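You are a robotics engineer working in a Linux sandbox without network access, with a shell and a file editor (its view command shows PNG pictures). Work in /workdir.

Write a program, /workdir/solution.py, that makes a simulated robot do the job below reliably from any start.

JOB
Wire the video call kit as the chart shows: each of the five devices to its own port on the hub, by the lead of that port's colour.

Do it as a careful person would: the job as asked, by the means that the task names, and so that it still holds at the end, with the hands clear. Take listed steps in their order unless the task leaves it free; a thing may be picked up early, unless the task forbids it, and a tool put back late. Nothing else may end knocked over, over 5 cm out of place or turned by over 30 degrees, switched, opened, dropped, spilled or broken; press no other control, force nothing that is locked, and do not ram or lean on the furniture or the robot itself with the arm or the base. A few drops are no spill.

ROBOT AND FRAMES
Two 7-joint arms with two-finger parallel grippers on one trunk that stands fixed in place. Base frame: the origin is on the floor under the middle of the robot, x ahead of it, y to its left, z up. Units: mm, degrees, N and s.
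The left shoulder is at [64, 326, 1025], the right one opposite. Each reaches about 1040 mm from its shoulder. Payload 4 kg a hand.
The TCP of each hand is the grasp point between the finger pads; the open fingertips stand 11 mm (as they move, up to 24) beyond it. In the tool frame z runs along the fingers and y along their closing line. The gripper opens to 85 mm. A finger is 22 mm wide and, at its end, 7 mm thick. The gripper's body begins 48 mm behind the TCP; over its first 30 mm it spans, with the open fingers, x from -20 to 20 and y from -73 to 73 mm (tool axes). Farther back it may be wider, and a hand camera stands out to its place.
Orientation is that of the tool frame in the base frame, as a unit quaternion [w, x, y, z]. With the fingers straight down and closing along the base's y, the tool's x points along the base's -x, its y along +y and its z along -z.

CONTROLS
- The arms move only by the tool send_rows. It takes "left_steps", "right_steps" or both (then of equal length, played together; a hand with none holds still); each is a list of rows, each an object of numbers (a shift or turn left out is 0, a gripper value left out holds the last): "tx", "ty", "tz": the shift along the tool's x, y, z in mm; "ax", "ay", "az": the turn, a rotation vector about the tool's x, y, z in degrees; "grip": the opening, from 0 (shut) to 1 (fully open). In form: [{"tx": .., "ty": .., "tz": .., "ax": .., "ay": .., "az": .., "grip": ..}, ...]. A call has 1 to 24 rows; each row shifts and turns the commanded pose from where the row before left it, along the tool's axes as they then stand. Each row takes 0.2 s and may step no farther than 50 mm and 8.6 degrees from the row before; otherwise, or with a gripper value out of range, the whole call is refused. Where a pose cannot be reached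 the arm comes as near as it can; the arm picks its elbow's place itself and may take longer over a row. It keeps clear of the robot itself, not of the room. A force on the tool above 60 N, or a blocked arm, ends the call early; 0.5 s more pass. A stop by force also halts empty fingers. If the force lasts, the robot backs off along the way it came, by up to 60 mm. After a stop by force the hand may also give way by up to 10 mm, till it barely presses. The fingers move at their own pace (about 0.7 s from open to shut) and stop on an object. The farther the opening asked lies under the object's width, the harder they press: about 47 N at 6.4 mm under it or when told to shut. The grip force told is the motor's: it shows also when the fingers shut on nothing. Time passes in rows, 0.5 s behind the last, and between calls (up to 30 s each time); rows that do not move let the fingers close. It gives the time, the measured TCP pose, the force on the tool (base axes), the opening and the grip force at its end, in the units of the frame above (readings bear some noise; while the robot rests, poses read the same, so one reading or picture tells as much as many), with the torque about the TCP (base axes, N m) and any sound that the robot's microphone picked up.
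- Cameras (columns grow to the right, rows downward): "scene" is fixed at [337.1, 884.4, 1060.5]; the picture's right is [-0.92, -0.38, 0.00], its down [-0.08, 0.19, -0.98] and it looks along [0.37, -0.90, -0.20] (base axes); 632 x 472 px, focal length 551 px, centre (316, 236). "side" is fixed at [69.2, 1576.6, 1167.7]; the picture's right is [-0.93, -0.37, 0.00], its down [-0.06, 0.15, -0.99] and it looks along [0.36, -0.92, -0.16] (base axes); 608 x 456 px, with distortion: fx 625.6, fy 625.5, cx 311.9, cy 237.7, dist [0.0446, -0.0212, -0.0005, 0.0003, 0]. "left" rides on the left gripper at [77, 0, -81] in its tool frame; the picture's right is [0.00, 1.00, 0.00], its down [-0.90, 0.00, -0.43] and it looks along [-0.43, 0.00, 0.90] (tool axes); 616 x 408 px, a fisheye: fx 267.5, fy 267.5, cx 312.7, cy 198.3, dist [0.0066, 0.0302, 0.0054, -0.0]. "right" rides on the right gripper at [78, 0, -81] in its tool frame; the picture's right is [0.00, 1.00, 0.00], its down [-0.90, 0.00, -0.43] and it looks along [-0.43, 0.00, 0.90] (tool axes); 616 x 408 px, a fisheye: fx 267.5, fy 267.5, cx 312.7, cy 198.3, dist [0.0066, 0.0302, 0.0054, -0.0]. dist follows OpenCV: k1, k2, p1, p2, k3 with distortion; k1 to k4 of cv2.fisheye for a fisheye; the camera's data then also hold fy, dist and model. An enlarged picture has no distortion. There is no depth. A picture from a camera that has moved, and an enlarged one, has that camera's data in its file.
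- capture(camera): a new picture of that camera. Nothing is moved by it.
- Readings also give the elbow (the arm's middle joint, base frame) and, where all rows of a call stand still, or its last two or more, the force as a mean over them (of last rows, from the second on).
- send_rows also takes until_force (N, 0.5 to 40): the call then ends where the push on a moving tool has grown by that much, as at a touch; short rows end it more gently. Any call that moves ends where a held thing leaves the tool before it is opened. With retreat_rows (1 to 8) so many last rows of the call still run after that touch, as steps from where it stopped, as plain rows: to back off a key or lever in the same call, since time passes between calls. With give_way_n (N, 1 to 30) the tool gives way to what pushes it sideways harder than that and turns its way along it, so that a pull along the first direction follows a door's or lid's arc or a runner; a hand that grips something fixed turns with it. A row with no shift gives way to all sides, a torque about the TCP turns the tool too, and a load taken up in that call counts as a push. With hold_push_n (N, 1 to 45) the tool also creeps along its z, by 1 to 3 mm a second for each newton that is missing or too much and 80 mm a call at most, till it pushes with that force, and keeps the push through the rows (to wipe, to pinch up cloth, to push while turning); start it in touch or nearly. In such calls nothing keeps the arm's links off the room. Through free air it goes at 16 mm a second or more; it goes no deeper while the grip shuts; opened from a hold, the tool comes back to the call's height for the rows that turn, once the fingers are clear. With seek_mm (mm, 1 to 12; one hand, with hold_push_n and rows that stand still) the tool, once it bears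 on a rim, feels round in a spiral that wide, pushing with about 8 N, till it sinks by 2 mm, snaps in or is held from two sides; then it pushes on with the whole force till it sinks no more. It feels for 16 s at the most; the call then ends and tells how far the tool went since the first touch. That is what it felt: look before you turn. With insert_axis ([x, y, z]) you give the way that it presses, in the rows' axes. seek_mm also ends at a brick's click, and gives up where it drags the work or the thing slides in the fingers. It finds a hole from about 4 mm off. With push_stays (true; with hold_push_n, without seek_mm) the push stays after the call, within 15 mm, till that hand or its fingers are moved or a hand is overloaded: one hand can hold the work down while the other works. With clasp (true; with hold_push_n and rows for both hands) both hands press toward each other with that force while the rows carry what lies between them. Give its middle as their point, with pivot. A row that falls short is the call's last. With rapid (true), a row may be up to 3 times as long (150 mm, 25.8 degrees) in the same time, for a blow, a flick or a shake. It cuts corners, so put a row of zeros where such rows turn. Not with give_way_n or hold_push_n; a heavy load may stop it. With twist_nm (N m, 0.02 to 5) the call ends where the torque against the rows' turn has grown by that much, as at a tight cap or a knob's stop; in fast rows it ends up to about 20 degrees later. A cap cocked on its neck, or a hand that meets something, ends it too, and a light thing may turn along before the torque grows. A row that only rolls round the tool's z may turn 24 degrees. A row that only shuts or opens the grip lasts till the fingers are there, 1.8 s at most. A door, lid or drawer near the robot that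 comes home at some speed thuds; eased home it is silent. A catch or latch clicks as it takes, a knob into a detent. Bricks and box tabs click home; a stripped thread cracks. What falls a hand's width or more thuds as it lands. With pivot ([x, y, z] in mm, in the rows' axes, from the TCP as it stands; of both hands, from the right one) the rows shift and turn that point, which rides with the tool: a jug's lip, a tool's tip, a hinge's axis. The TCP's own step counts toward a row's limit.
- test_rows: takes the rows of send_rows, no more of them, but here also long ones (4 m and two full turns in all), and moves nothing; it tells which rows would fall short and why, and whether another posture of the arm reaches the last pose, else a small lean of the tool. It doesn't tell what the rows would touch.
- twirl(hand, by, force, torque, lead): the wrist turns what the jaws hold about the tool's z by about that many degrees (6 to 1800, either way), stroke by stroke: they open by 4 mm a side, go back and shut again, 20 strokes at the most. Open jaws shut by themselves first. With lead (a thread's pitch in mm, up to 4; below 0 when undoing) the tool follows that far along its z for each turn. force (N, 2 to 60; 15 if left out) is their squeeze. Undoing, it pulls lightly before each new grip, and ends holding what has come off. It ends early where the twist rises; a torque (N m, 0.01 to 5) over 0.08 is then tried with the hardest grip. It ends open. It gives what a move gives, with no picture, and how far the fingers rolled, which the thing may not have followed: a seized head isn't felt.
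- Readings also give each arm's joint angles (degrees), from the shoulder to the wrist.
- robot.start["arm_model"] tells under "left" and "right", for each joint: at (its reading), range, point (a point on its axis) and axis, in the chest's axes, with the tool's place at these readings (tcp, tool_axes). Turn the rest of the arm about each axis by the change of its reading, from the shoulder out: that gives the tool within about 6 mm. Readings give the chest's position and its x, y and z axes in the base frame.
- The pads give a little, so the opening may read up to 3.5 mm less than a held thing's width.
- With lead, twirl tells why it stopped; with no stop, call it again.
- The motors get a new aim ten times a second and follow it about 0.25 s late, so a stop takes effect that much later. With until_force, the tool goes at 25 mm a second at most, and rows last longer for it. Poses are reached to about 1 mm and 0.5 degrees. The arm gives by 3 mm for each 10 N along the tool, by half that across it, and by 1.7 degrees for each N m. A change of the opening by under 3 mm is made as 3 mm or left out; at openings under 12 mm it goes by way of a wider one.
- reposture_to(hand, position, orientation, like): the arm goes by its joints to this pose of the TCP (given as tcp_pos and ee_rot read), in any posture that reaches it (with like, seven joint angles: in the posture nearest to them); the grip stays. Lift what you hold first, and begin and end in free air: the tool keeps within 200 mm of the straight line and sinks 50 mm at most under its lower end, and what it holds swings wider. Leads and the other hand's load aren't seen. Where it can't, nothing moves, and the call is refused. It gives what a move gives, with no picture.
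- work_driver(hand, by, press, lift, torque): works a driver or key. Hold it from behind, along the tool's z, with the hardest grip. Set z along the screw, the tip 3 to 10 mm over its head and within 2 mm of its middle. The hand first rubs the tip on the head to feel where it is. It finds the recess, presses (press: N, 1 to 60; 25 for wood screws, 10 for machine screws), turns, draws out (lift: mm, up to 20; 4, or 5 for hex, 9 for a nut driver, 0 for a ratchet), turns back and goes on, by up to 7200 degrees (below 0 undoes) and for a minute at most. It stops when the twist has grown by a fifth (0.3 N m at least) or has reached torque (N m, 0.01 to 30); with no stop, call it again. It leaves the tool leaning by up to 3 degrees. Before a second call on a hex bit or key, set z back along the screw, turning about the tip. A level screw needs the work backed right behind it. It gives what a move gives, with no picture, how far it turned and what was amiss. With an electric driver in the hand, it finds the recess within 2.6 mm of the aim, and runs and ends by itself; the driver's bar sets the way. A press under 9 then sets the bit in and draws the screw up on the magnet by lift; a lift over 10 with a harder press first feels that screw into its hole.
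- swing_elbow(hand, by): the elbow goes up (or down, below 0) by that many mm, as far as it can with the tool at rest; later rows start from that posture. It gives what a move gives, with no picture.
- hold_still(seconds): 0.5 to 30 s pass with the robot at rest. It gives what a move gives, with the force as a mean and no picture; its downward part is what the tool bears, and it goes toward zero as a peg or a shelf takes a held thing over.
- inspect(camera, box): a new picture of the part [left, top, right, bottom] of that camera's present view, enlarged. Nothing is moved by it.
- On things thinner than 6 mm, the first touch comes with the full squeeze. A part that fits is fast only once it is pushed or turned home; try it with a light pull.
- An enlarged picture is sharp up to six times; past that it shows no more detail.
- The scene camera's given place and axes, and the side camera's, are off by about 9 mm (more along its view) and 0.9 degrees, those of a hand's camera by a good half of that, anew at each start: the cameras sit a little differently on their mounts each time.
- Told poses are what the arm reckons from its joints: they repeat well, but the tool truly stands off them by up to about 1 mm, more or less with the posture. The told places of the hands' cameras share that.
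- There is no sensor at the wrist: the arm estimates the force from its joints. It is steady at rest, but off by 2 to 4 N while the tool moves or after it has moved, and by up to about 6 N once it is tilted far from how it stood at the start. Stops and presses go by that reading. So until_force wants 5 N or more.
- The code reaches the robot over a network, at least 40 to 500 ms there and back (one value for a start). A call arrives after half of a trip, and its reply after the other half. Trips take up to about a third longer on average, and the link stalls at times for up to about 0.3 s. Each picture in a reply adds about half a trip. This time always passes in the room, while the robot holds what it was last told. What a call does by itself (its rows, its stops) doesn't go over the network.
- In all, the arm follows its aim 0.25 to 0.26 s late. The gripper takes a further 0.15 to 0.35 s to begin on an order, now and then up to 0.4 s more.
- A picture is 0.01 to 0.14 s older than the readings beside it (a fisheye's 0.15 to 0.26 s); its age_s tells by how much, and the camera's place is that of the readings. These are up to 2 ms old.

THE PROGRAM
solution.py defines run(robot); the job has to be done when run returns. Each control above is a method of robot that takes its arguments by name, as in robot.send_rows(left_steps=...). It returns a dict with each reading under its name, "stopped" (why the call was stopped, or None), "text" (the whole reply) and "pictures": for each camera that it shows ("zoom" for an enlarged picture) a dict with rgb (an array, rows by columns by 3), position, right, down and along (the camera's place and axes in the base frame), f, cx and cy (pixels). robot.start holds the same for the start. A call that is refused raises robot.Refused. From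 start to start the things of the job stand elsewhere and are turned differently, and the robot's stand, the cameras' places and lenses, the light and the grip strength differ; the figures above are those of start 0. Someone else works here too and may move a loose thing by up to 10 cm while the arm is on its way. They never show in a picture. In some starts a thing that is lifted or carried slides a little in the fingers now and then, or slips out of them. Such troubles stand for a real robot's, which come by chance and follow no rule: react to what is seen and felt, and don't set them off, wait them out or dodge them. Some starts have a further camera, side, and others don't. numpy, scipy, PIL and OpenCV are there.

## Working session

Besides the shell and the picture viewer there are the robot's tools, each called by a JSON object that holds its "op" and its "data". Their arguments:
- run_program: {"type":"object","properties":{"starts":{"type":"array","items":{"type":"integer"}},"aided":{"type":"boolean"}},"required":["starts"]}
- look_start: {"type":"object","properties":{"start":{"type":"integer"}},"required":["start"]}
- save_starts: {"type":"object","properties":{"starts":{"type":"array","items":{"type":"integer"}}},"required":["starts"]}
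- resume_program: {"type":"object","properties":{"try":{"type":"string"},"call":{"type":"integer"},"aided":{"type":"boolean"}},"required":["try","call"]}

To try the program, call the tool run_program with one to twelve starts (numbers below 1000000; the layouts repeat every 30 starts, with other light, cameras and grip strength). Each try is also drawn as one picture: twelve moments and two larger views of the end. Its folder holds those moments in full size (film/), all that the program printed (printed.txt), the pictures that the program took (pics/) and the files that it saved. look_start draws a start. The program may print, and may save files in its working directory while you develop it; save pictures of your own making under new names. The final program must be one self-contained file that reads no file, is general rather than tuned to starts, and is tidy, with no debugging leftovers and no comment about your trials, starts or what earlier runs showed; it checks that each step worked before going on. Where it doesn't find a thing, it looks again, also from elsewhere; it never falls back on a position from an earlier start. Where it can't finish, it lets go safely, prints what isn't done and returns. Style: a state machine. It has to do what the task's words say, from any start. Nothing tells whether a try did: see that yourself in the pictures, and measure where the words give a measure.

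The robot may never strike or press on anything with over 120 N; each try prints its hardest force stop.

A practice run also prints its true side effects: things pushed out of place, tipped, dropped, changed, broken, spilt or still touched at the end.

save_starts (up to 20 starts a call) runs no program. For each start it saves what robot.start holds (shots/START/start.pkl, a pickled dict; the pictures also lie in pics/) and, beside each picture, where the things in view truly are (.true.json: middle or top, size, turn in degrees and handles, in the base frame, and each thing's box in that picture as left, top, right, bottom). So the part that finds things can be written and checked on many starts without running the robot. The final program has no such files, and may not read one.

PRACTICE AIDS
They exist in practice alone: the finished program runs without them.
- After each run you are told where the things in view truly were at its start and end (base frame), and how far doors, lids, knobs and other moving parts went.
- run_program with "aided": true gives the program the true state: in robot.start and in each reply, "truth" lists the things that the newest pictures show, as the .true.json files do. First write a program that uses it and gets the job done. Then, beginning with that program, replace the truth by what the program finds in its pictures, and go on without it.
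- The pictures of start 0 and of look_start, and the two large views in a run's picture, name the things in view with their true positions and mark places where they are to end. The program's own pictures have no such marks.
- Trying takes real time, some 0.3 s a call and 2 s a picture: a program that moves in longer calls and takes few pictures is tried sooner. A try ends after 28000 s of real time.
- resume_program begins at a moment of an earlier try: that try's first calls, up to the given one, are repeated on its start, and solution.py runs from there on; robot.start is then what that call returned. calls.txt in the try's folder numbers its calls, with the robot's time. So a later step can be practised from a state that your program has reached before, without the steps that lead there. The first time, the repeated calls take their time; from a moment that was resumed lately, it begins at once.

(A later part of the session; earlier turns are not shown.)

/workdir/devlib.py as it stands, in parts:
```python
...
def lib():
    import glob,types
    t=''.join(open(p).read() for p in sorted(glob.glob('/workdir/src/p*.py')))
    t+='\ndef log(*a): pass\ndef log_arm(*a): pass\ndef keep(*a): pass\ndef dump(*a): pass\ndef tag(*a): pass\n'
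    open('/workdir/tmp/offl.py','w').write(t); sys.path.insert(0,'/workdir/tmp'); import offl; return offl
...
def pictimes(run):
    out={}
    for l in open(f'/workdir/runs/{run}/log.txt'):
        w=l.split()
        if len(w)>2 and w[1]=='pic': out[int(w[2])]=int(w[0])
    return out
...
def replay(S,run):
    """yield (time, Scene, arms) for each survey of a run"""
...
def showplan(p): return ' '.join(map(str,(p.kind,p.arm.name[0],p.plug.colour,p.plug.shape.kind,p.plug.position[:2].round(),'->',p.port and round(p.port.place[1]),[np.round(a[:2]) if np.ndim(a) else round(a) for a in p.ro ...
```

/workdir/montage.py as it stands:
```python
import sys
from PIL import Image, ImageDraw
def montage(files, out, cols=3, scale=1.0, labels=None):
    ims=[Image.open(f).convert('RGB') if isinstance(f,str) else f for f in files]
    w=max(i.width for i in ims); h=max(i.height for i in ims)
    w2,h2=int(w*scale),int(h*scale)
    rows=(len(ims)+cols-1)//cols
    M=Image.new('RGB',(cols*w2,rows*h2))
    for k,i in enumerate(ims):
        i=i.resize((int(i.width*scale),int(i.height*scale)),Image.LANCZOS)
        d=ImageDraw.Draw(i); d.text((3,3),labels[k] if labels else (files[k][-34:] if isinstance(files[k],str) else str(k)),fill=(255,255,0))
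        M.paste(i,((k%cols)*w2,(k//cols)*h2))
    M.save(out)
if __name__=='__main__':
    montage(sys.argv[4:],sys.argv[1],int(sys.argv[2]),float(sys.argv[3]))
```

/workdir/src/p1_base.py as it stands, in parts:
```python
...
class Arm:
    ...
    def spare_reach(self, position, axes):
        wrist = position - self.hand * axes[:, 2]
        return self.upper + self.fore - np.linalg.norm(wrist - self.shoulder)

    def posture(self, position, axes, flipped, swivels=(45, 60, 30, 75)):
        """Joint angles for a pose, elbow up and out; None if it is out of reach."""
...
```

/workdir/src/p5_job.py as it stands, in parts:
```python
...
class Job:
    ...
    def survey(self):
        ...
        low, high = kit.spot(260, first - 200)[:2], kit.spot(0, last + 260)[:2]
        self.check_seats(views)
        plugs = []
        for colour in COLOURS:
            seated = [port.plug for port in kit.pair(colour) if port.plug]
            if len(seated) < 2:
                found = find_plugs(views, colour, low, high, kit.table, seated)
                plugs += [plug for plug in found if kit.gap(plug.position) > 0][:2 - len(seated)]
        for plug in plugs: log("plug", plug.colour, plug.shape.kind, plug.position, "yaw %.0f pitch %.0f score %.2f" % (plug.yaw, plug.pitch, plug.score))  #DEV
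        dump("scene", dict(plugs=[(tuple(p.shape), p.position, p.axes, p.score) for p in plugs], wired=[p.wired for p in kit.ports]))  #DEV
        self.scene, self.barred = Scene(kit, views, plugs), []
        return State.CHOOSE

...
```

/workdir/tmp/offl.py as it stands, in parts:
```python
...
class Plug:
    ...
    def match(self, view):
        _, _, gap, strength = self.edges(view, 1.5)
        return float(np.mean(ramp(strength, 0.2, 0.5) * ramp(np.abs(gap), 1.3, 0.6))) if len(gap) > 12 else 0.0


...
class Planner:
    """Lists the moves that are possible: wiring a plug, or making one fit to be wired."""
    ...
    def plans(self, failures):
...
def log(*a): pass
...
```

```bash
cd /workdir && for r in runs/023_*; do echo $r; grep -nE "force on the tool was|above 60|exceed|blocked|overload|limit" $r/log.txt | cut -c1-260 | head -5; done; tail -5 runs/023_start402/printed.txt; grep -iE "force|stop" runs/023_start402/calls.txt | grep -v until_force | head
```

```text
runs/023_start386
runs/023_start387
runs/023_start388
runs/023_start389
runs/023_start392
1380: 2039   . jump r [ 557.  -300.1  759.4] err [0. 0. 0.] 0.0 F [-3.2  0.6  5.3] w 23.2 t 1639.4 J [-57  93 -83 128 128  60  53] stopped (right hand): the force on the tool passed its limit at 60 N (the readings are from after the stop); the commanded pose i
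runs/023_start394
1012: 1735   . jump l [628.  532.2 835.5] err [0. 0. 0.] 0.0 F [ 0.8 -6.  -8.4] w 24.0 t 1623.3 J [ -33   67  -55   53 -125  -91    0] stopped (left hand): the arm was blocked; the commanded pose is now the measured one 
1013: 1740   . jump l [631.1 519.9 859.3] err [0. 0. 0.] 0.0 F [ 4.9 -5.6 -7.3] w 22.8 t 1624.8 J [ -39   66  -56   51 -138  -88    2] stopped (left hand): the arm was blocked; the commanded pose is now the measured one 
1014: 1747   . jump l [581.2 518.8 801.8] err [0. 0. 0.] 0.0 F [ -3.3  -1.  -10.5] w 23.2 t 1626.3 J [ -45   71  -59   58 -139  -86    0] stopped (left hand): the arm was blocked; the commanded pose is now the measured one ['heard: pop']
runs/023_start395
runs/023_start397
runs/023_start398
runs/023_start399
runs/023_start401
runs/023_start402
1569: 2913   . rows 5  r [ 663.8 -234.5  799.6] err [0. 0. 0.] 0.0 F [-10.7  -2.    1.6] w 21.1 t 2526.4 J [  9  43   0 106 -99  -2 -95] stopped in row 2 (right hand): the force on the tool passed its limit at 62 N (the readings are from after the stop); the c
```

```bash
cd /workdir && ./py mv.py 023_start392 023_start394 023_start402
```

```text
##### 023_start392 133g 227g 
  311 r white [619 -81] -> -336 [620 24] g22.9 BARRED93.2 | 324r 
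  478 r red [548 -26] -> -209  | 521r 640b 769b 
  854 r white [620 -81] -> 66 [559 -344] g19.4 BARRED96.2 | 
  865 r yellow [587 -184] -> 198 [560 258] g15.3 BARRED34.8 | 
  873 pull r white cord [635 -135] [559 -309] [0 1] 56] cordNone | 
  901 r yellow [587 -183] -> 198 [560 258] g15.0 BARRED43.8 | 
  911 pull r yellow cord [594 -222] [579 -247] [0 1] 40] cord742.1 w2.7 | 975y 1118y 
  1216 r white [620 -81] -> 66 [579 -344] g21.5 BARRED87.9 | 
  1224 pull r white cord [641 -165] [580 -240] [0 1] 87] cord742.1 w1.1 | 
  1305 move r white on side [586 -249] [579 -249] 90 -52] c(z8 p1 side) w12.2 | 
  1352 pull r white cord [624 -265] [579 -264] [0 1] 43] cord777.8 w1.9 | 
  1420 move r white on side [544 -295] [579 -245] 30 52] c(z12 p1 side) w12.2 | 
  1494 move r white on side [570 -234] [579 -259] 30 -52] c(z13 p-2 side) w12.2 | 
  1534 move r white on side [567 -233] [579 -258] 30 52] c(z9 p1 side) w12.2 | 
  1573 pull r white cord [556 -178] [579 -278] [-0 -1] 50] cordNone | 
  1604 move r white on side [564 -227] [579 -252] 30 -52] c(z11 p0 side) w12.2 | 1665w 
  1852 move r white on side [568 -138] [579 -338] -30 -52] c(z15 p1 side) w12.2 | 
  1924 r white [568 -139] -> -336 c(z14 p0 side) | 
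  1936 move r white on side [569 -142] [579 -341] -60 52] c(z14 p0 side) w12.2 SHORT SHORT | 2062w 
##### 023_start394 157b 321b 439g 545g 650r 
  763 pull l red cord [549 280] [580 80] [-0 1] 83] cord742.4 w3.2 | 870r 992y 
  1152 pull l yellow cord [549 301] [560 201] [0 -1] 55] cord742.4 w2.8 | 
  1228 l yellow [563 216] -> 247 c(z8 p1 side) | 
  1240 move l yellow on side [561 212] [560 262] -30 -52] c(z10 p-2 side) w14.0 | 
  1319 move l yellow on side [565 337] [560 237] -90 52] g13.0 c(z15 p-8 side) w14.0 SHORT | 
  1405 pull l yellow cord [569 281] [560 256] [0 -1] 44] cord748.1 w2.4 | 
  1480 pull l yellow cord [559 309] [580 184] [0 -1] 43] cord752.3 w2.4 | 
  1553 l yellow [579 205] -> 247 c(z8 p1 side) | 
  1565 move l yellow on side [577 200] [560 225] -30 -52] c(z10 p0 side) w14.0 | 
  1640 move l yellow on side [541 247] [580 197] -90 52] c(z7 p1 side) w14.0 SHORT SHORT POP SHORT UNWIRED UNWIRED | 
  1788 replug l blue [685 206] -> 203 w16.8 POP e1/9@13 SEAT | 1943y 
  2092 replug l blue [691 204] -> 203 [580 488] w16.8 POP e3/9@10 SEAT | 
  2281 l blue [560 456] -> 500 c(z5 p-11) w11.2 lay SHORT | 2363b 
  2469 pull r white cord [602 -98] [580 -98] [-0 1] 95] cord742.4 w2.4 | 2561w 
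  2741 l white [552 102] -> 115 c(z14 p-30) | 
  2787 l white [552 101] -> 115 c(z12 p-31) | 
  2828 l white [552 100] -> 115 c(z14 p-24) | 
  2868 pull r white cord [561 -102] [580 73] [-0 1] 204] cord763.7 w2.4 | 2946w 
##### 023_start402 147g 269g 
  395 r white [653 107] -> -235 g20.4 w22.3 e1/15@40 e1/8@43 e0/6@47 e0/4@31 e0/0@19 e1/4@32 lay | 
  853 r white [617 -136] -> -235 w22.3 LOST | 942y 1096y 
  1196 move r white [610 106] [580 -43] 90 0] w20.8 | 
  1293 pull l white cord [614 -96] [580 -46] [-0 -1] 53]  | 
  1294 pull l white cord [603 -79] [580 -54] [-0 -1] 66] cord742.9 w2.8 | 
  1387 r white [599 -38] -> -235 w23.6 | 
  1448 l white [539 15] -> 166 c(z13 p3 side) | 
  1462 r white [600 -33] -> -235 SHORT c(z14 p7 side) | 
  1474 l red [648 563] -> 122 [580 -138] w11.5 SHORT SHORT SHORT e9/9@9 e9/9@8 e9/15@10 SEAT | 1660r 
  1826 pull l blue cord [624 365] [580 465] [0 1] 56] cord742.9 w2.8 | 1967b 2138b 
  2247 move r white [528 17] [580 -108] 90 0] c(z12 p-3) w22.0 | 
  2343 pull r white cord [565 -56] [580 -131] [0 1] 48] cordNone | 
  2390 pull r white cord [547 -78] [560 -78] [-0 -1] 44] cordNone | 
  2440 move r white [559 -120] [580 -170] 90 0] c(z11 p1 side) | 
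  2461 move l white on side [558 -118] [580 -118] 90 -52] SHORT | 
  2468 pull r white cord [552 -64] [580 -114] [-0 -1] 56] cordNone | 
  2519 move r white [559 -121] [580 -171] 90 0] c(z13 p0 side) | 
  2540 move l white on side [559 -120] [580 -170] 90 -52] SHORT | 
  2547 pull l white cord [522 -26] [560 -75] [-0 -1] 93] cord742.9 w2.8 | 
  2652 move r white [559 -117] [580 -167] 90 0] w21.7 LOST | 
  2717 r white [615 -63] -> -235 g17.4 w21.7 e0/0@14 e3/18@35 g6 e0/1@14 e0/1@16 e2/10@21 SEAT | 3090w 
```

```bash
cd /workdir && W=230 ./dl 023_start402 2717 2935 | cut -c1-230
```

```text
 2717 == LOOK
 2730  jump l [450 480 1040] F [1 -1 1] w 13 J [-85 34 -93 101 38 68 165] 
 2733  jump r [506 -19 1019] F [0 -1 1] w 40 J [-12 38 -74 92 -133 -58 -34] 
 2734  rows 3 r [506 -18 919] F [1 -2 0] w 32 J [-8 43 -65 102 -122 -44 -43] 
 2736  rows 4 r [574 -105 869] F [1 -0 0] w 32 J [-19 51 -63 101 -119 -40 -31] 
 2737 close flat [617 -63 745] yaw 53 pitch 1 roll 0 [[0.95, 0.89], [0.79, 0.75]]
 2737 grip 26 [-8 0 32] tilt 33 lean 6 cost 24.6
 2737 == GRASP
 2738  rows 3 r [587 -119 828] F [0 -0 0] w 26 J [-30 64 -68 103 -114 -31 -10] 
 2739  rows 4 r [598 -96 788] F [1 -2 1] w 26 J [-25 67 -63 101 -108 -28 -15] 
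 2747  rows 12 u6 r [605 -84 768] F [0 -1 1] w 26 J [-22 69 -60 99 -106 -26 -17] STOP12 as much as was asked; the commanded pose now lies on the row's line, as far along as the tool got 
 2747 touch True short -2.2
 2749  rows 1 r [604 -84 768] F [0 -0 1] w 26 J [-23 69 -61 99 -106 -26 -17] 
 2752  rows 1 r [604 -84 768] F [0 -1 1] w 21 J [-23 69 -61 99 -106 -26 -17] 
 2752 width 21.7
 2754 held white [4.0, -0.6, 0.0, -0.5, -0.0, 0] tip [4 -0 0] score 0.37 w 21.7
 2754 == CARRY
 2787  rows 19 u16 r [575 -238 800] F [0 -1 -0] w 21 J [23 40 18 130 -158 30 -39] 
 2787 == AIM
 2789  rows 1 r [575 -238 799] F [0 -1 -0] w 21 J [23 40 18 130 -158 30 -39] 
 2791 held white [-3.4, -0.2, -1.2, 0.0, -0.0, 0] tip [-3 0 -1] score 0.58 w 21.7
 2796  rows 7 r [645 -230 804] F [1 -2 -0] w 21 J [5 41 -6 107 -146 -4 -47] 
 2802  rows 24 u7 r [657 -230 804] F [0 -1 0] w 21 J [4 43 -8 104 -146 -6 -46] STOP13 as much as was asked; the commanded pose now lies on the row's line, as far along as the tool got 
 2804  rows 2 r [649 -229 805] F [-0 -2 0] w 21 J [4 42 -7 106 -146 -5 -47] 
 2804 gauge white short 0 hole [0.0, 0.18, -0.15] tip [-0 0 1] turn [0 -1 0] score 0.86
 2804 == ENTER
 2807  rows 2 r [653 -236 805] F [-0 -1 0] w 21 J [1 42 -10 103 -146 -9 -46] 
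 2811  rows 15 u8 r [658 -236 804] F [-0 -0 0] w 21 J [1 43 -11 102 -146 -10 -45] STOP8 as much as was asked; the commanded pose now lies on the row's line, as far along as the tool got 
 2811 ENTER white 0 depth 0 off [1 -1] [-0 -0 0]
 2811 == PRESS
 2815  rows 6 r [658 -235 803] err [-4 0 -1] 0 F [-7 -1 2] w 21 J [1 43 -11 102 -145 -10 -46] 
 2815 PRESS white 0 depth 0 off [1 -2] askew [0 -0 -0] [-7 -1 2] 
 2820  rows 6 r [658 -234 799] err [-9 1 -3] 1 F [-14 -1 1] w 21 J [-2 44 -16 101 -136 -12 -53] 
 2820 PRESS white 1 depth 0 off [2 -6] askew [0 -0 -0] [-14 -1 1] 
 2820 == BACK_OFF
 2823  rows 4 r [656 -234 799] F [0 -0 0] w 21 J [0 44 -12 103 -135 -9 -55] 
 2825  rows 2 r [648 -234 798] F [0 -1 1] w 21 J [1 43 -11 104 -135 -8 -56] 
 2825 == AIM
 2829  rows 4 r [613 -236 805] F [0 -1 -0] w 21 J [5 39 -6 112 -134 -3 -59] 
 2830 held white [-0.7, -0.7, -0.2, 0.9, 0.0, 0] tip [-0 -0 -0] score 0.91 w 21.1
 2834  rows 4 r [647 -228 805] F [0 -1 -0] w 21 J [3 42 -10 104 -135 -10 -58] 
 2840  rows 24 u7 r [657 -229 804] F [-0 -2 1] w 21 J [1 43 -13 102 -135 -12 -56] STOP11 as much as was asked; the commanded pose now lies on the row's line, as far along as the tool got 
 2843  rows 2 r [650 -228 805] F [0 -2 0] w 21 J [2 42 -12 104 -135 -10 -57] 
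 2843 gauge white short -1 hole [0.0, -0.33, -0.25] tip [1 -0 -2] turn [0 2 -0] score 0.96
 2843 == ENTER
 2846  rows 2 r [652 -235 804] F [0 -2 0] w 21 J [7 42 -4 106 -133 -4 -60] 
 2848  rows 1 r [652 -236 806] F [1 -2 1] w 21 J [6 42 -5 106 -133 -4 -60] 
 2853  rows 15 u8 r [659 -236 805] F [1 -1 0] w 21 J [5 42 -6 104 -133 -6 -59] STOP9 as much as was asked; the commanded pose now lies on the row's line, as far along as the tool got 
 2853 ENTER white 1 depth 3 off [0 -0] [1 -1 0]
 2853 == PRESS
 2857  rows 6 r [660 -235 804] err [-4 0 -0] 0 F [-7 -2 4] w 21 J [5 43 -7 104 -133 -6 -60] 
 2857 PRESS white 0 depth 3 off [1 -1] askew [-0 -0 0] [-7 -2 4] 
 2863  rows 6 r [662 -234 802] err [-7 1 -2] 0 F [-11 -0 2] w 21 J [3 43 -10 103 -125 -8 -66] 
 2863 PRESS white 1 depth 5 off [2 -3] askew [0 -0 -0] [-11 -0 2] 
 2869  rows 7 r [663 -232 802] err [-10 2 -2] 1 F [-17 0 5] w 21 J [4 43 -8 103 -125 -8 -67] 
 2869 PRESS white 2 depth 7 off [3 -3] askew [0 -0 0] [-17 0 5] 
 2875  rows 7 r [665 -232 801] err [-13 2 -3] 1 F [-24 -1 7] w 21 J [4 44 -9 103 -125 -8 -67] 
 2875 PRESS white 3 depth 9 off [3 -4] askew [0 -0 -0] [-24 -1 7] 
 2881  rows 6 r [668 -233 800] err [-15 2 -3] 1 F [-28 -1 9] w 21 J [1 44 -12 102 -119 -8 -71] 
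 2881 PRESS white 4 depth 11 off [3 -4] askew [-0 -0 -0] [-28 -1 9] 
 2886  rows 7 r [669 -233 799] err [-16 2 -4] 2 F [-26 -1 7] w 21 J [2 45 -12 102 -119 -10 -71] 
 2886 PRESS white 5 depth 13 off [2 -6] askew [0 -0 -0] [-26 -1 7] 
 2891  rows 7 r [671 -233 798] err [-16 1 -5] 2 F [-25 -1 5] w 22 J [2 45 -11 102 -120 -9 -71] 
 2891 PRESS white 6 depth 15 off [2 -7] askew [0 -0 -0] [-25 -1 5] 
 2899  rows 6 r [674 -233 797] err [-19 1 -6] 2 F [-34 -3 6] w 22 J [-3 46 -18 101 -108 -13 -80] 
 2899 PRESS white 7 depth 17 off [2 -8] askew [0 -0 0] [-34 -3 6] 
 2899 == BACK_OFF
 2903  rows 6 r [674 -233 797] F [4 -2 0] w 22 J [-1 46 -16 102 -107 -12 -82] 
 2910  rows 7 r [671 -234 799] err [24 -0 2] 2 F [47 1 -13] w 21 J [6 44 -6 104 -96 -6 -97] 
 2910 == AIM
 2913  rows 5 r [663 -234 799] F [-10 -2 1] w 21 J [9 43 0 106 -99 -2 -95] stopped in row 2 (right hand): the force on the tool passed its limit at 62 N (the readings are from after the stop); the commanded pose is now the measure
 2914 held white [0.4, 0.1, -0.1, 5.3, 0.0, -1] tip [0 -0 -0] score 0.72 w 21.1
 2918  rows 3 r [649 -228 805] err [5 0 1] 0 F [0 -0 0] w 21 J [37 46 34 112 -122 15 -82] 
 2925  rows 24 u7 r [662 -229 805] F [0 -1 -0] w 21 J [34 46 31 110 -119 13 -84] STOP13 as much as was asked; the commanded pose now lies on the row's line, as far along as the tool got 
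 2928  rows 2 r [654 -228 805] F [1 -1 0] w 21 J [36 46 33 111 -121 14 -82] 
 2928 gauge white short 6 hole [0.0, -1.73, 0.47] tip [-6 0 1] turn [0 2 -0] score 0.89
 2928 == ENTER
 2931  rows 2 r [658 -234 804] F [0 -1 -1] w 21 J [43 49 41 112 -127 16 -78] 
 2933  rows 1 r [657 -235 803] F [0 -1 -0] w 21 J [43 49 41 112 -128 16 -78] 
```

```bash
cd /workdir && cat show.py; ./py show.py 3 0.7 023_start402:2737,2754,2791,2830,2914,2945; awk '$1>=2895 && $1<=2915' runs/023_start402/log.txt | cut -c1-400
```

```text
# show.py cols scale run:t1,t2 run:t..
from devlib import *
ims=[];lab=[]
for a in sys.argv[3:]:
    run,ts=a.split(':'); ts=[int(t) for t in ts.split(',')]
    for d,t in zip(pics_at(run,ts),ts):
        ims.append(Image.open(d['file']).convert('RGB').rotate(180)); lab.append('%s %d %s'%(run,t,d['tag']))
montage(ims,'/workdir/tmp/m.png',int(sys.argv[1]),float(sys.argv[2]),lab)
 2899   . rows 6  r [ 674.1 -233.8  797.3] err [-19.6   1.7  -6.3] 2.8 F [-34.9  -3.6   6.1] w 22.0 t 2521.3 J [  -3   46  -18  101 -108  -13  -80]  
 2899 PRESS white 7 depth 17.8 off [ 2.4 -8.3] askew [ 0.  -0.   0.1] [-34.9  -3.6   6.1] 
 2899 == BACK_OFF
 2903   . rows 6  r [ 674.  -233.8  797.2] err [ 1.9  0.1 -0.1] 0.4 F [ 4.  -2.8  0.5] w 22.0 t 2523.2 J [  -1   46  -16  102 -107  -12  -82]  
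 2910   . rows 7  r [ 671.2 -234.1  799.6] err [24.9 -0.2  2.3] 2.1 F [ 47.6   1.1 -13.4] w 21.7 t 2525.3 J [  6  44  -6 104 -96  -6 -97]  
 2910 == AIM
 2913   . rows 5  r [ 663.8 -234.5  799.6] err [0. 0. 0.] 0.0 F [-10.7  -2.    1.6] w 21.1 t 2526.4 J [  9  43   0 106 -99  -2 -95] stopped in row 2 (right hand): the force on the tool passed its limit at 62 N (the readings are from after the stop); the commanded pose is now the measured one 
 2914   pic 274 AIM r
 2914 held white [0.4, 0.1, -0.1, 5.3, 0.0, -1.6] tip [ 0.4 -0.6 -0.2] score 0.72 w 21.1
 2914 wide white [-1.7, -0.1, -0.3, 6.0, 5.9, -2.4] tip [-1.9 -1.  -2.8] score 0.94 w 21.1
```

View /workdir/tmp/m.png

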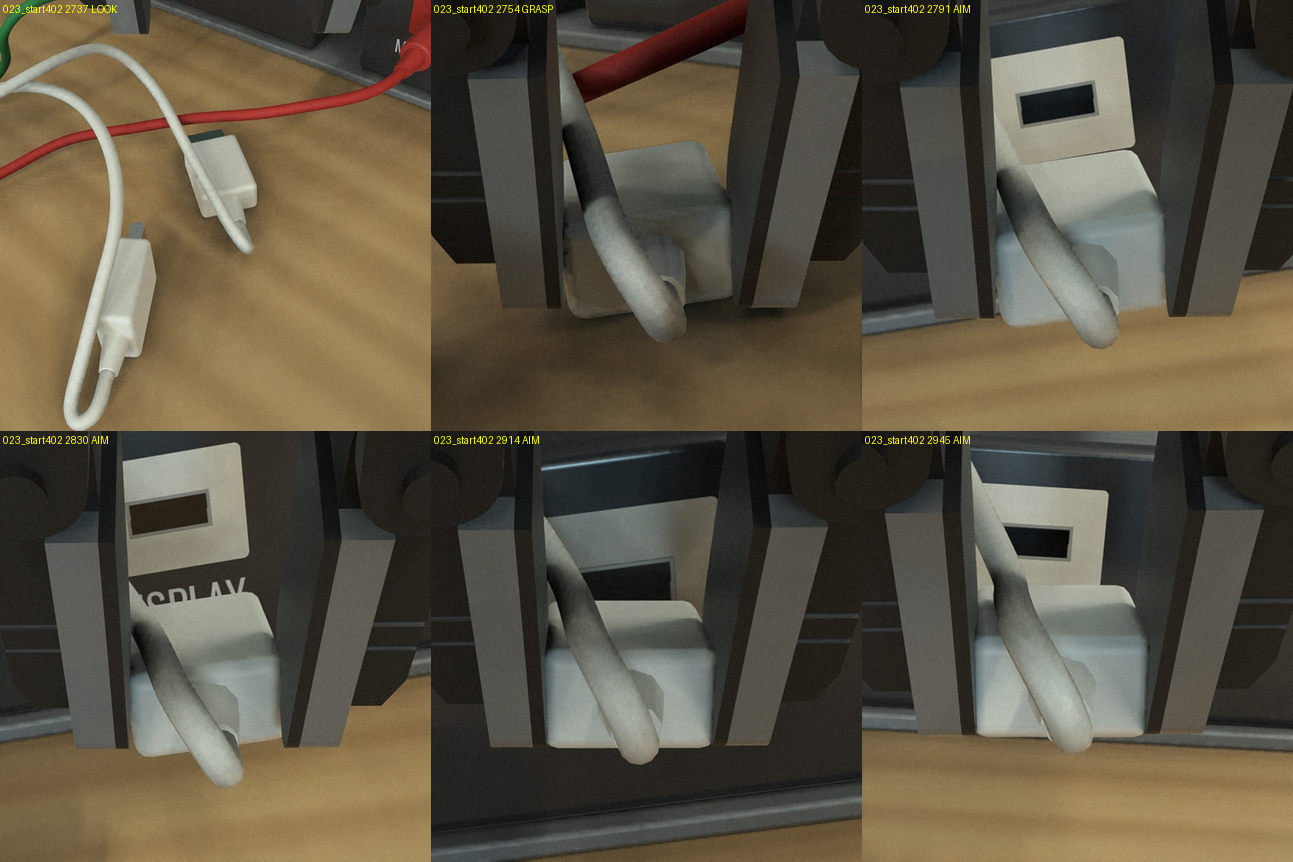

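```bash
cd /workdir && W=200 ./dl 023_start392 1936 2062; echo; W=200 ./dl 023_start394 1640 1760; grep -l test_rows src/*.py *.py
```

```text
 1936 close on side [568 -141 753] yaw -49 pitch 0 roll -10 [[0.47, 0], [0.98, 0.99]]
 1936 == CHOOSE
 1936 == LOOK
 1938  rows 5 r [589 -79 1040] F [-1 0 -0] w 32 J [25 57 -33 21 -142 -118 -77] 
 1949  jump r [479 -171 1037] F [-0 0 -0] w 32 J [-3 39 -67 78 47 100 71] 
 1950  rows 3 r [479 -171 937] F [-2 0 1] w 23 J [-3 46 -64 89 52 88 63] 
 1952  rows 4 r [562 -100 873] F [-0 -0 -0] w 23 J [10 59 -56 69 58 90 68] 
 1953 close on side [568 -141 753] yaw -50 pitch 0 roll -11 [[0.24, 0.33], [0.96, 0.99]]
 1953 grip 17 [-1 -0 16] tilt 15 lean 0 cost 4.7
 1953 == GRASP
 1954  rows 2 r [565 -111 834] F [-0 0 1] w 16 J [9 63 -55 70 60 88 66] 
 1955  rows 4 r [566 -127 789] F [-0 1 0] w 16 J [8 65 -52 74 62 83 65] 
 1963  rows 12 u6 r [566 -133 771] F [-0 0 2] w 16 J [7 67 -52 75 63 81 64] STOP11 as much as was asked; the commanded pose now lies on the row's line, as far along as the tool got 
 1963 touch True short 3.2
 1966  rows 1 r [566 -133 772] F [-0 0 1] w 16 J [7 67 -52 75 63 81 64] 
 1971  rows 1 r [566 -133 772] F [-0 0 0] w 12 J [7 67 -52 75 63 81 64] 
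 1971 width 12.2
 1972 held white [0.7, -0.7, -0.0, -0.1, 0.0, -0] tip [0 -0 -0] score 1.00 w 12.2
 1972 == CARRY
 2015  rows 24 u16 r [562 -341 855] F [-2 2 0] w 12 J [-55 64 -65 140 159 54 -9] 
 2024  rows 5 u16 r [563 -342 789] F [-3 0 1] w 12 J [-53 76 -58 139 169 61 -8] 
 2024 == LET_GO
 2031  rows 14 u6 r [562 -342 764] F [-4 0 2] w 12 J [-53 81 -55 138 173 63 -7] STOP11 as much as was asked; the commanded pose now lies on the row's line, as far along as the tool got 
 2032  rows 1 r [562 -342 765] F [-3 0 2] w 12 J [-53 80 -55 138 173 63 -7] 
 2035  rows 1 r [562 -342 766] F [-3 1 4] w 22 J [-53 80 -55 138 173 63 -7] 
 2037  rows 5 r [524 -350 794] F [-2 0 1] w 21 J [-65 107 -87 145 152 80 35] 
 2037 SHORT ['right: row 5 (row 5: joint 4 at its end ; short by 12 mm and 0 degrees)']
 2037 == SURVEY
 2037  rows 8 r [524 -350 795] F [-1 0 1] w 21 J [-65 107 -87 145 152 80 35] 
 2037 SHORT ['right: row 1 (row 1: joint 4 at its end ; short by 29 mm and 0 degrees)']
 2039  jump r [557 -300 759] F [-3 0 5] w 23 J [-57 93 -83 128 128 60 53] stopped (right hand): the force on the tool passed its limit at 60 N (the readings are from after the stop); the commanded pos
 2042  jump r [558 -319 1022] F [-1 0 -0] w 23 J [-36 40 -70 80 40 81 148] 
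 2045  jump r [664 -42 1022] F [-0 0 0] w 23 J [17 58 -49 26 44 100 143] 
 2053  jump r [449 -480 1039] F [-1 1 1] w 23 J [-85 33 -92 102 -144 -67 -13] 
 2055  jump l [593 230 1024] F [0 1 0] w 30 J [-19 43 -64 70 41 84 141] 
 2058  jump l [664 505 1025] F [-0 1 0] w 30 J [-37 61 -86 44 68 103 170] 
 2062 == CHOOSE
 2062 == LOOK

 1640 == LOOK
 1643  jump r [450 -479 1040] F [0 0 1] w 20 J [-85 33 -92 101 -143 -67 -14] 
 1653  jump l [442 291 1024] F [0 -0 -0] w 23 J [-53 38 -81 93 -158 -78 66] 
 1655  rows 3 l [442 291 925] F [-0 0 -0] w 26 J [-50 44 -74 104 -151 -64 62] 
 1658  rows 4 l [551 282 873] F [-0 1 -0] w 26 J [-36 56 -65 85 -144 -68 64] 
 1659 close on side [541 247 747] yaw -95 pitch 1 roll -0 [[0.89, 0], [1.0, 0.84]]
 1660 grip 26 [-1 -0 19] tilt 15 lean 0 cost 0.1
 1660 == GRASP
 1660  rows 2 l [543 272 834] F [-1 0 -0] w 26 J [-36 57 -63 94 -139 -57 60] 
 1662  rows 4 l [541 259 787] F [-0 1 -0] w 26 J [-33 60 -58 96 -137 -51 58] 
 1665  rows 12 u6 l [541 254 766] F [0 0 -0] w 26 J [-32 62 -56 96 -135 -48 57] STOP12 as much as was asked; the commanded pose now lies on the row's line, as far along as the tool got 
 1665 touch True short 0.0
 1666  rows 1 l [541 254 767] F [0 0 -0] w 26 J [-32 62 -57 96 -135 -49 57] 
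 1668  rows 1 l [541 254 767] F [0 0 -0] w 14 J [-32 61 -56 97 -134 -48 57] 
 1668 width 14.0
 1670 held yellow [0.7, 1.0, 0.0, -0.0, -0.0, 0] tip [0 1 0] score 1.00 w 14.0
 1670 == CARRY
 1702  rows 19 u16 l [564 203 786] F [-1 -1 -1] w 14 J [-27 72 -52 138 -14 -69 -45] 
 1702 == LET_GO
 1710  rows 14 u6 l [564 203 767] F [-2 -1 -2] w 14 J [-26 75 -50 137 -11 -71 -45] STOP10 as much as was asked; the commanded pose now lies on the row's line, as far along as the tool got 
 1712  rows 1 l [564 203 769] F [-2 -1 -2] w 14 J [-26 75 -50 137 -11 -71 -45] 
 1715  rows 1 l [564 203 770] F [-0 -1 -0] w 23 J [-27 74 -50 137 -11 -70 -45] 
 1716  rows 5 l [526 217 798] F [-1 -0 -2] w 23 J [-29 72 -53 145 -14 -76 -44] 
 1716 SHORT ['left: row 5 (row 5: joint 4 at its end ; short by 11 mm and 0 degrees)']
 1716 == SURVEY
 1717  rows 8 l [525 217 799] F [-0 -1 -2] w 23 J [-34 82 -64 145 -18 -80 -31] 
 1717 SHORT ['left: row 1 (row 1: joint 4 at its end ; short by 29 mm and 0 degrees)']
 1735  jump l [628 532 835] F [0 -6 -8] w 24 J [-33 67 -55 53 -125 -91 0] stopped (left hand): the arm was blocked; the commanded pose is now the measured one 
 1740  jump l [631 519 859] F [4 -5 -7] w 22 J [-39 66 -56 51 -138 -88 2] stopped (left hand): the arm was blocked; the commanded pose is now the measured one 
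 1747  jump l [581 518 801] F [-3 -1 -10] w 23 J [-45 71 -59 58 -139 -86 0] stopped (left hand): the arm was blocked; the commanded pose is now the measured one ['heard: pop']
 1754  rows 7 l [593 534 1104] F [-1 0 -1] w 23 J [-29 51 -29 20 -164 -118 16] 
 1754 SHORT ['left: row 7 (row 7: joint 6 at its end ; short by 15 mm and 0 degrees)']
 1758  jump l [601 277 1015] F [-1 0 -0] w 23 J [-24 43 -63 71 -139 -83 -34] 
```

```bash
cd /workdir && cat > st1.py <<'EOF'
import glob,re,numpy as np,collections
nom=dict(red=12,green=16,blue=17,yellow=16,white=21)
rows=[]
for f in sorted(glob.glob('runs/019*/log.txt')+glob.glob('runs/023*/log.txt')+glob.glob('runs/018*/log.txt')):
    cur=None;lastk=None
    for l in open(f):
        w=l.split()
        if len(w)<2: continue
        k=w[1]
        if k=='plan' and lastk!='plan':
            cur=dict(run=f[5:17],t=w[0],kind=w[2],col=w[4],shape=w[5],w=None,ent=0,seat=False,off=[],offs=[],held=None,tilt=None,lost=False); rows.append(cur)
        elif cur:
            if k=='width': cur['w']=float(w[2])
            if k=='grip' : m=re.search(r'tilt (\S+) lean (\S+) cost (\S+)',l); cur['tilt']=m.groups()
            if k=='held' and cur['held'] is None: cur['held']=float(re.search(r'score (\S+)',l)[1])
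            if k=='ENTER': cur['ent']+=1; cur['offs'].append([])
            if k=='PRESS': m=re.search(r'off \[\s*(\S+)\s+(\S+?)\s*\]',l); cur['offs'][-1].append((float(w[5]),float(m[1]),float(m[2])))
            if k=='SEAT': cur['seat']=w[3]!='None'
            if k=='LOST': cur['lost']=True
        if k not in('.','pic'): lastk=k
W=[r for r in rows if r['kind']=='wire' and r['w'] is not None]
for c in nom:
    print(c,collections.Counter(round(r['w']-nom[c],1) for r in W if r['col']==c and r['ent']==1 and r['seat']).most_common())
for r in W:
    if not(r['ent']==1 and r['seat']): print(r['run'],r['t'],r['col'],'dw %.1f'%(r['w']-nom[r['col']]),'held',r['held'],r['tilt'],'enters',r['ent'],'seat',r['seat'],'lost' if r['lost'] else '', [np.abs(np.array(o)[:,1:]).max().round(1) if o else None for o in r['offs']])
good=[np.abs(np.array(r['offs'][-1])[:,1:]).max(0) for r in W if r['seat'] and r['offs'] and r['offs'][-1]]
print(len(good),np.percentile(good,[50,90,97,99,100],axis=0))
EOF
./py st1.py
```

```text
red [(0.0, 24), (-0.5, 6), (0.1, 5), (0.2, 5), (-0.4, 4), (-0.8, 1), (-0.1, 1), (-0.2, 1)]
green [(0.0, 32), (0.1, 15), (0.5, 2), (-0.1, 2), (0.4, 1), (0.7, 1)]
blue [(-0.2, 23), (-0.3, 7), (0.2, 6), (0.6, 4), (0.3, 3), (0.1, 3), (-0.1, 2), (-0.4, 2), (1.0, 1), (0.5, 1)]
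yellow [(0.0, 25), (0.1, 16), (0.8, 2), (-0.1, 2), (0.5, 1), (0.7, 1), (0.4, 1), (0.6, 1)]
white [(-0.2, 14), (0.6, 7), (-0.3, 6), (0.3, 5), (0.1, 5), (-0.1, 3), (1.0, 3), (0.2, 2), (1.1, 1), (0.5, 1), (0.8, 1)]
018_start332 157 green dw 0.0 held 1.0 ('15', '0', '0.2') enters 8 seat True  [np.float64(0.5), np.float64(0.7), np.float64(2.4), np.float64(0.7), np.float64(2.8), np.float64(1.5), None, np.float64(1.3)]
018_start332 760 white dw -21.0 held None ('25', '-13', '44.1') enters 0 seat False  []
018_start332 822 blue dw 0.6 held 1.0 ('15', '-7', '4.1') enters 6 seat False  [None, None, None, None, None, None]
018_start332 1190 blue dw -0.2 held 1.0 ('15', '0', '0.1') enters 6 seat False  [None, None, None, None, None, None]
018_start332 1488 blue dw 0.2 held 1.0 ('15', '0', '0.1') enters 2 seat True  [None, np.float64(2.1)]
018_start332 1857 yellow dw 0.0 held 0.97 ('25', '6', '8.1') enters 2 seat False  [np.float64(1.7), np.float64(34.8)]
018_start332 2289 red dw 0.0 held 1.0 ('15', '-0', '0.1') enters 7 seat True  [np.float64(0.5), np.float64(0.4), np.float64(1.0), np.float64(2.8), np.float64(1.7), np.float64(2.5), np.float64(2.3)]
018_start335 157 blue dw 0.2 held 1.0 ('15', '-7', '4.1') enters 15 seat False  [None, np.float64(1.7), None, np.float64(1.3), np.float64(1.2), np.float64(1.1), None, np.float64(0.5), np.float64(0.9), None, None, None, None, None, None]
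018_start335 819 green dw 0.0 held 1.0 ('15', '0', '4.1') enters 6 seat False  [np.float64(1.9), np.float64(3.0), np.float64(3.8), np.float64(1.6), np.float64(3.5), np.float64(4.0)]
018_start335 1581 yellow dw 0.0 held 0.93 ('8', '-0', '2.6') enters 0 seat False lost []
018_start335 1885 yellow dw 0.0 held 1.0 ('8', '-0', '3.0') enters 8 seat True  [np.float64(1.0), np.float64(1.9), np.float64(0.8), np.float64(1.1), np.float64(3.9), np.float64(1.9), np.float64(0.9), np.float64(4.7)]
018_start335 2451 green dw 0.8 held 0.84 ('15', '18', '0.1') enters 2 seat True  [np.float64(2.9), np.float64(2.0)]
018_start336 160 white dw -0.3 held 0.97 ('15', '-0', '1.4') enters 16 seat True  [np.float64(1.2), np.float64(1.8), np.float64(2.4), np.float64(3.3), None, None, None, None, np.float64(2.0), None, None, None, None, None, np.float64(1.2), np.float64(3.1)]
018_start336 1303 green dw 0.0 held 1.0 ('15', '0', '0.4') enters 5 seat False  [np.float64(1.6), np.float64(3.2), np.float64(8.8), np.float64(7.8), np.float64(1.4)]
018_start336 1935 blue dw 0.6 held 1.0 ('13', '-7', '9.1') enters 12 seat False  [np.float64(1.1), np.float64(0.8), np.float64(1.6), np.float64(0.7), np.float64(2.7), np.float64(1.0), None, None, None, None, None, None]
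018_start336 2411 blue dw 0.1 held 1.0 ('15', '0', '3.8') enters 6 seat True  [None, None, None, None, None, np.float64(3.0)]
018_start342 168 green dw 0.0 held 1.0 ('15', '-0', '0.1') enters 6 seat False  [np.float64(0.6), np.float64(1.0), np.float64(1.2), np.float64(1.4), np.float64(2.9), np.float64(1.6)]
018_start342 659 yellow dw 0.0 held 1.0 ('15', '-0', '0.5') enters 8 seat True  [np.float64(0.7), np.float64(0.9), np.float64(1.8), np.float64(1.3), np.float64(2.8), None, np.float64(1.1), np.float64(2.8)]
018_start342 1503 red dw -12.0 held None ('11', '-14', '9.1') enters 0 seat False  []
018_start342 1561 white dw 0.6 held 0.98 ('15', '7', '12.4') enters 11 seat True  [np.float64(3.6), None, np.float64(2.7), None, None, np.float64(3.3), np.float64(3.3), np.float64(4.2), np.float64(1.4), None, np.float64(1.8)]
018_start342 2269 red dw 0.0 held 0.97 ('11', '-14', '9.1') enters 0 seat False  []
019_start377 1282 yellow dw 0.1 held 0.91 ('25', '7', '8.1') enters 0 seat False  []
019_start379 125 green dw 0.1 held 0.49 ('15', '-0', '0.1') enters 0 seat False  []
019_start381 317 blue dw 0.6 held 1.0 ('15', '-7', '8.9') enters 0 seat False lost []
019_start382 721 red dw -12.0 held None ('15', '14', '26.0') enters 0 seat False  []
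019_start382 777 red dw -0.4 held 0.97 ('15', '7', '14.0') enters 1 seat False  [np.float64(6.0)]
019_start382 1446 white dw 0.8 held 0.42 ('31', '-6', '45.4') enters 0 seat False  []
019_start383 1587 white dw 1.0 held 0.46 ('33', '-6', '116.1') enters 0 seat False  []
019_start383 1700 white dw 1.4 held 0.82 ('25', '-13', '25.0') enters 3 seat False  [np.float64(6.3), np.float64(1.3), np.float64(3.1)]
019_start385 1043 red dw 0.0 held 0.98 ('15', '1', '0.1') enters 1 seat False  [np.float64(0.4)]
023_start386 759 white dw 0.1 held 0.91 ('15', '-0', '14.4') enters 2 seat True  [np.float64(10.5), np.float64(4.5)]
023_start387 1187 red dw -0.5 held 1.0 ('15', '-7', '4.1') enters 0 seat False  []
023_start388 414 white dw 0.1 held 1.0 ('15', '0', '3.1') enters 0 seat False  []
023_start389 1336 white dw -0.2 held 1.0 ('15', '-0', '0.1') enters 0 seat False  []
023_start394 2281 blue dw -5.8 held 0.87 ('15', '-0', '0.1') enters 0 seat False  []
023_start397 689 red dw -0.5 held 0.94 ('15', '-1', '0.1') enters 0 seat False  []
023_start401 758 white dw -21.0 held None ('15', '0', '6.7') enters 0 seat False  []
023_start402 395 white dw 1.3 held 1.0 ('15', '-14', '19.1') enters 6 seat False  [np.float64(5.1), np.float64(2.6), np.float64(1.2), np.float64(2.7), np.float64(2.8), np.float64(1.1)]
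023_start402 853 white dw 1.3 held 0.35 ('15', '0', '0.1') enters 0 seat False lost []
023_start402 1387 white dw 2.6 held None ('15', '-0', '0.1') enters 0 seat False  []
023_start402 2717 white dw 0.7 held 0.37 ('33', '6', '24.6') enters 5 seat True  [np.float64(6.2), np.float64(8.3), np.float64(2.5), np.float64(7.4), np.float64(2.4)]
260 [[0.4   1.   ]
 [0.7   2.31 ]
 [1.2   3.123]
 [1.5   4.146]
 [1.8   5.1  ]]
```

```bash
cd /workdir && grep -nE "^ *[0-9]+ (close|held)" runs/023_start402/log.txt | awk '$2>=395 && $2<=2700' | grep -E "white|close" | cut -c1-110 | head -40
```

```text
246:  405 close flat [654.3 107.8 747.6] yaw 93.5 pitch -0.0 roll -0.7 [[1.0, 1.0], [0.8, 0.8]]
257:  412 held white [2.3, -0.1, 0.0, -1.7, -0.0, 1.2] tip [2.3 0.4 0. ] score 1.00 w 22.3
265:  459 held white [-1.7, -0.1, 0.1, -0.2, -0.0, 0.0] tip [-1.7 -0.1  0.1] score 0.97 w 22.3
301:  523 held white [-4.3, -1.1, -0.3, 0.0, -0.0, -1.1] tip [-4.3 -1.5 -0.3] score 0.55 w 22.0
335:  594 held white [-2.2, 0.9, -0.5, -1.7, -0.0, 0.1] tip [-2.2  0.9 -0.5] score 0.99 w 21.7
375:  664 held white [-2.4, -0.1, -0.4, -2.4, -0.0, -0.2] tip [-2.4 -0.2 -0.4] score 1.00 w 21.7
402:  705 held white [-0.7, -0.0, 0.1, -0.2, -0.0, 0.4] tip [-0.7  0.1  0.1] score 0.98 w 21.1
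425:  740 held white [-0.5, 0.2, 0.2, 2.8, 0.0, -0.3] tip [-0.5  0.1  0.2] score 1.00 w 21.1
491:  871 close flat [ 618.6 -135.4  750.3] yaw 84.7 pitch -0.9 roll -17.3 [[0.95, 1.0], [0.86, 0.4]]
502:  884 held white [-0.8, 0.1, 0.0, -0.1, -0.0, 0.3] tip [-0.8  0.3  0. ] score 0.35 w 22.3
542:  956 close flat [542.3 -43.6 748. ] yaw 73.8 pitch -0.2 roll 1.2 [[1.0, 1.0], [0.95, 0.87]]
622: 1110 close flat [556.5 294.1 745.9] yaw -64.3 pitch 0.6 roll -0.8 [[1.0, 1.0], [0.95, 0.89]]
699: 1204 close flat [611.  107.3 747.2] yaw 83.3 pitch 0.4 roll 0.9 [[1.0, 0.99], [0.84, 0.79]]
710: 1210 held white [2.4, -0.1, 0.0, -1.1, -0.0, 0.3] tip [ 2.4 -0.   0. ] score 0.87 w 20.8
806: 1397 close flat [601.5 -36.7 750. ] yaw 88.4 pitch -0.4 roll 7.3 [[0.87, 0.62], [0.91, 0.42]]
850: 1460 close on side [539.5  13.2 752.9] yaw 93.9 pitch 2.9 roll 50.0 [[0.89, 0.8], [1.0, 0.97]]
865: 1473 close on side [600.9 -35.4 753.8] yaw 95.9 pitch 7.1 roll 51.6 [[0.89, 0.75], [0.99, 0.93]]
879: 1490 close round [647.2 564.2 745.9] yaw 119.5 pitch 1.2 roll -10.5 [[1.0, 0.99]]
964: 1675 close round [ 671.8 -119.1  746.7] yaw -26.1 pitch 0.7 roll 10.4 [[1.0, 1.0]]
1082: 1986 close flat [583.5 457.3 748.9] yaw 75.6 pitch -14.3 roll -1.6 [[1.0, 1.0], [0.88, 0.86]]
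1158: 2149 close flat [574.5 462.5 746.1] yaw 56.7 pitch -1.6 roll -3.2 [[1.0, 1.0], [0.94, 0.9]]
1227: 2256 close flat [529.3  17.6 752. ] yaw 102.4 pitch -2.9 roll -20.4 [[0.94, 0.92], [0.93, 0.46]]
1238: 2266 held white [-0.6, -1.7, -0.0, -3.8, -0.0, -0.5] tip [-0.6 -1.9 -0. ] score 0.77 w 22.0
1336: 2460 close on side [ 558.4 -118.4  750.6] yaw 144.2 pitch 0.9 roll 44.1 [[0.82, 0.71], [1.0, 1.0]]
1387: 2539 close on side [ 559.  -119.9  753. ] yaw 144.1 pitch 0.3 roll 43.3 [[0.82, 0.72], [1.0, 1.0]]
1452: 2662 close flat [ 558.  -113.8  749.9] yaw 176.2 pitch 3.8 roll -7.8 [[0.71, 0.9], [0.62, 0.86]]
1463: 2674 held white [2.3, -1.2, 0.0, -4.2, -0.0, 2.6] tip [ 2.3 -0.1 -0. ] score 0.68 w 21.7
```

```bash
cd /workdir && ./py show.py 4 0.55 023_start402:405,412,459,871,884,1204,1397,1460,1473,2256,2460,2662
```

```text
(no output)
```

View /workdir/tmp/m.png

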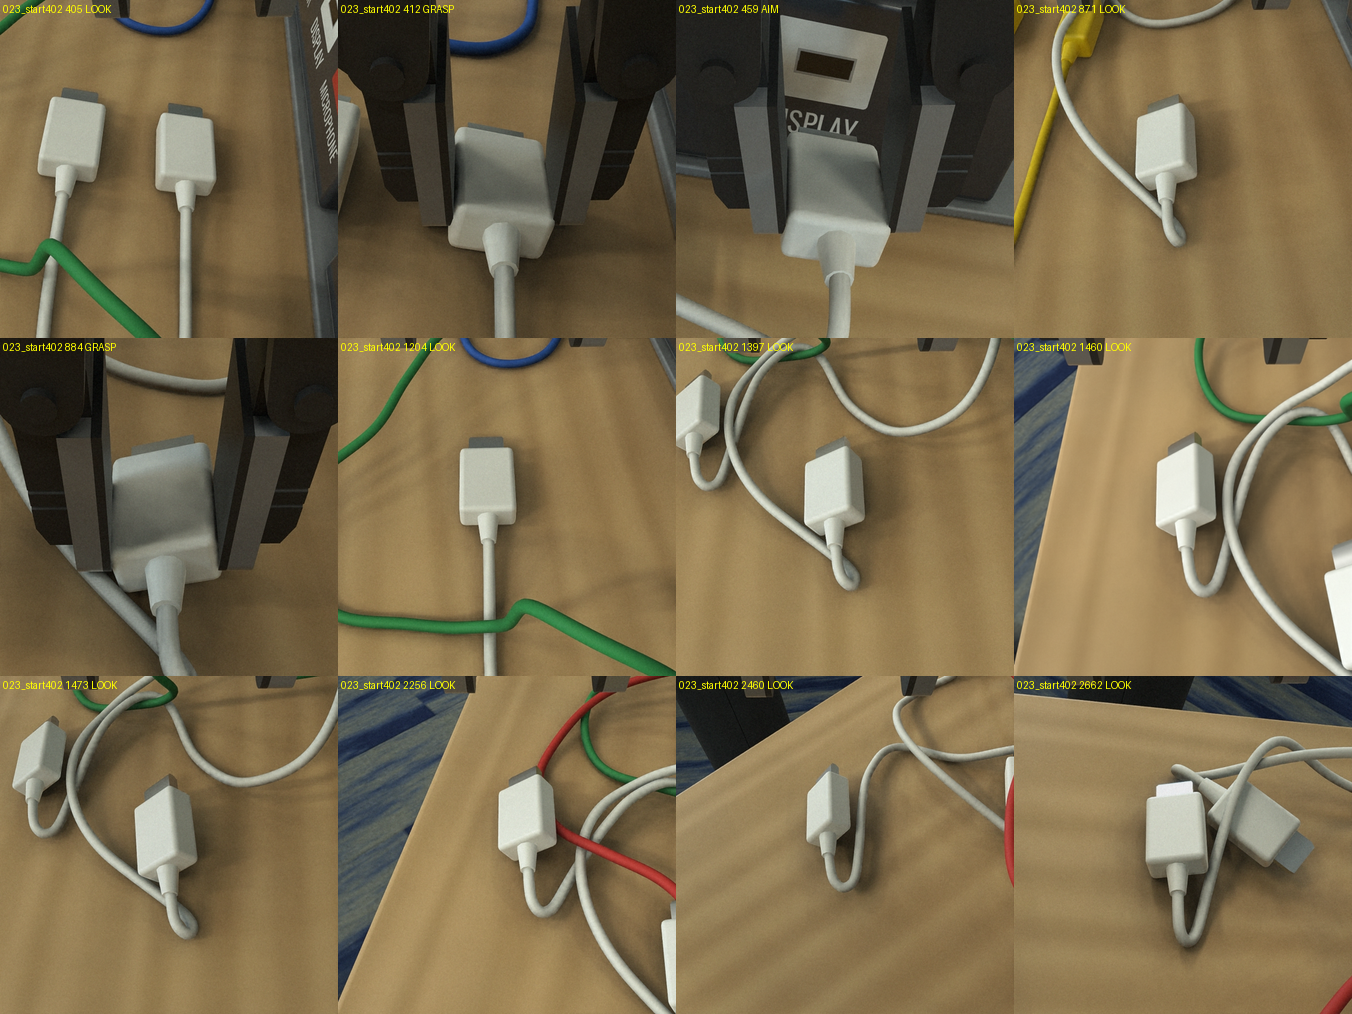

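```bash
cd /workdir && cat > st2.py <<'EOF'
from devlib import *
from collections import Counter
S=lib()
import re,glob
for run in ['023_start388','023_start395','023_start397','023_start402','023_start392','019_start380']:
    L=[l for l in open(f'runs/{run}/log.txt') if not re.match(r' *\d+ +(\.|pic|plug)',l)]
    ts=[int(a.split()[0]) for a,b in zip(L,L[1:]) if '== LOOK' in a and '== CHOOSE' in b]
    R=list(replay(S,run))
    for t in ts:
        _,sc,arms=[r for r in R if r[0]<=t][-1]
        sc=sc(); P=S.Planner(sc,arms).plans(Counter())
        for p in P[:2]:
            g=p.grip; above=g.position-110*g.axes[:,2]; across=g.axes[:,1]*-np.sign(g.axes[:,1]@sc.kit.inward); aside=above+45*S.Z+110*across
            print(run,t,showplan(p),p.flipped,'yaw %.0f'%p.plug.yaw)
            for q in (above,aside,aside+100*S.Z): print('   ',q,round(p.arm.spare_reach(q,g.axes)),p.arm.posture(q,g.axes,p.flipped),p.arm.posture(q,g.axes,not p.flipped))
            break
EOF
./py st2.py
```

```text
(no output)
```

```bash
cd /workdir && sed -i "s/L=\[l for l in open(f'runs\/{run}\/log.txt') if not re.match(r' \*\\\\d+ +(\\\\.|pic|plug)',l)\]/L=[l for l in open(f'runs\/{run}\/log.txt') if re.match(r' *\\\\d+ +(==|close|barred|cord)',l)]/" st2.py && grep -n "L=" st2.py && ./py st2.py
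```

```text
6:    L=[l for l in open(f'runs/{run}/log.txt') if re.match(r' *\d+ +(==|close|barred|cord)',l)]
```

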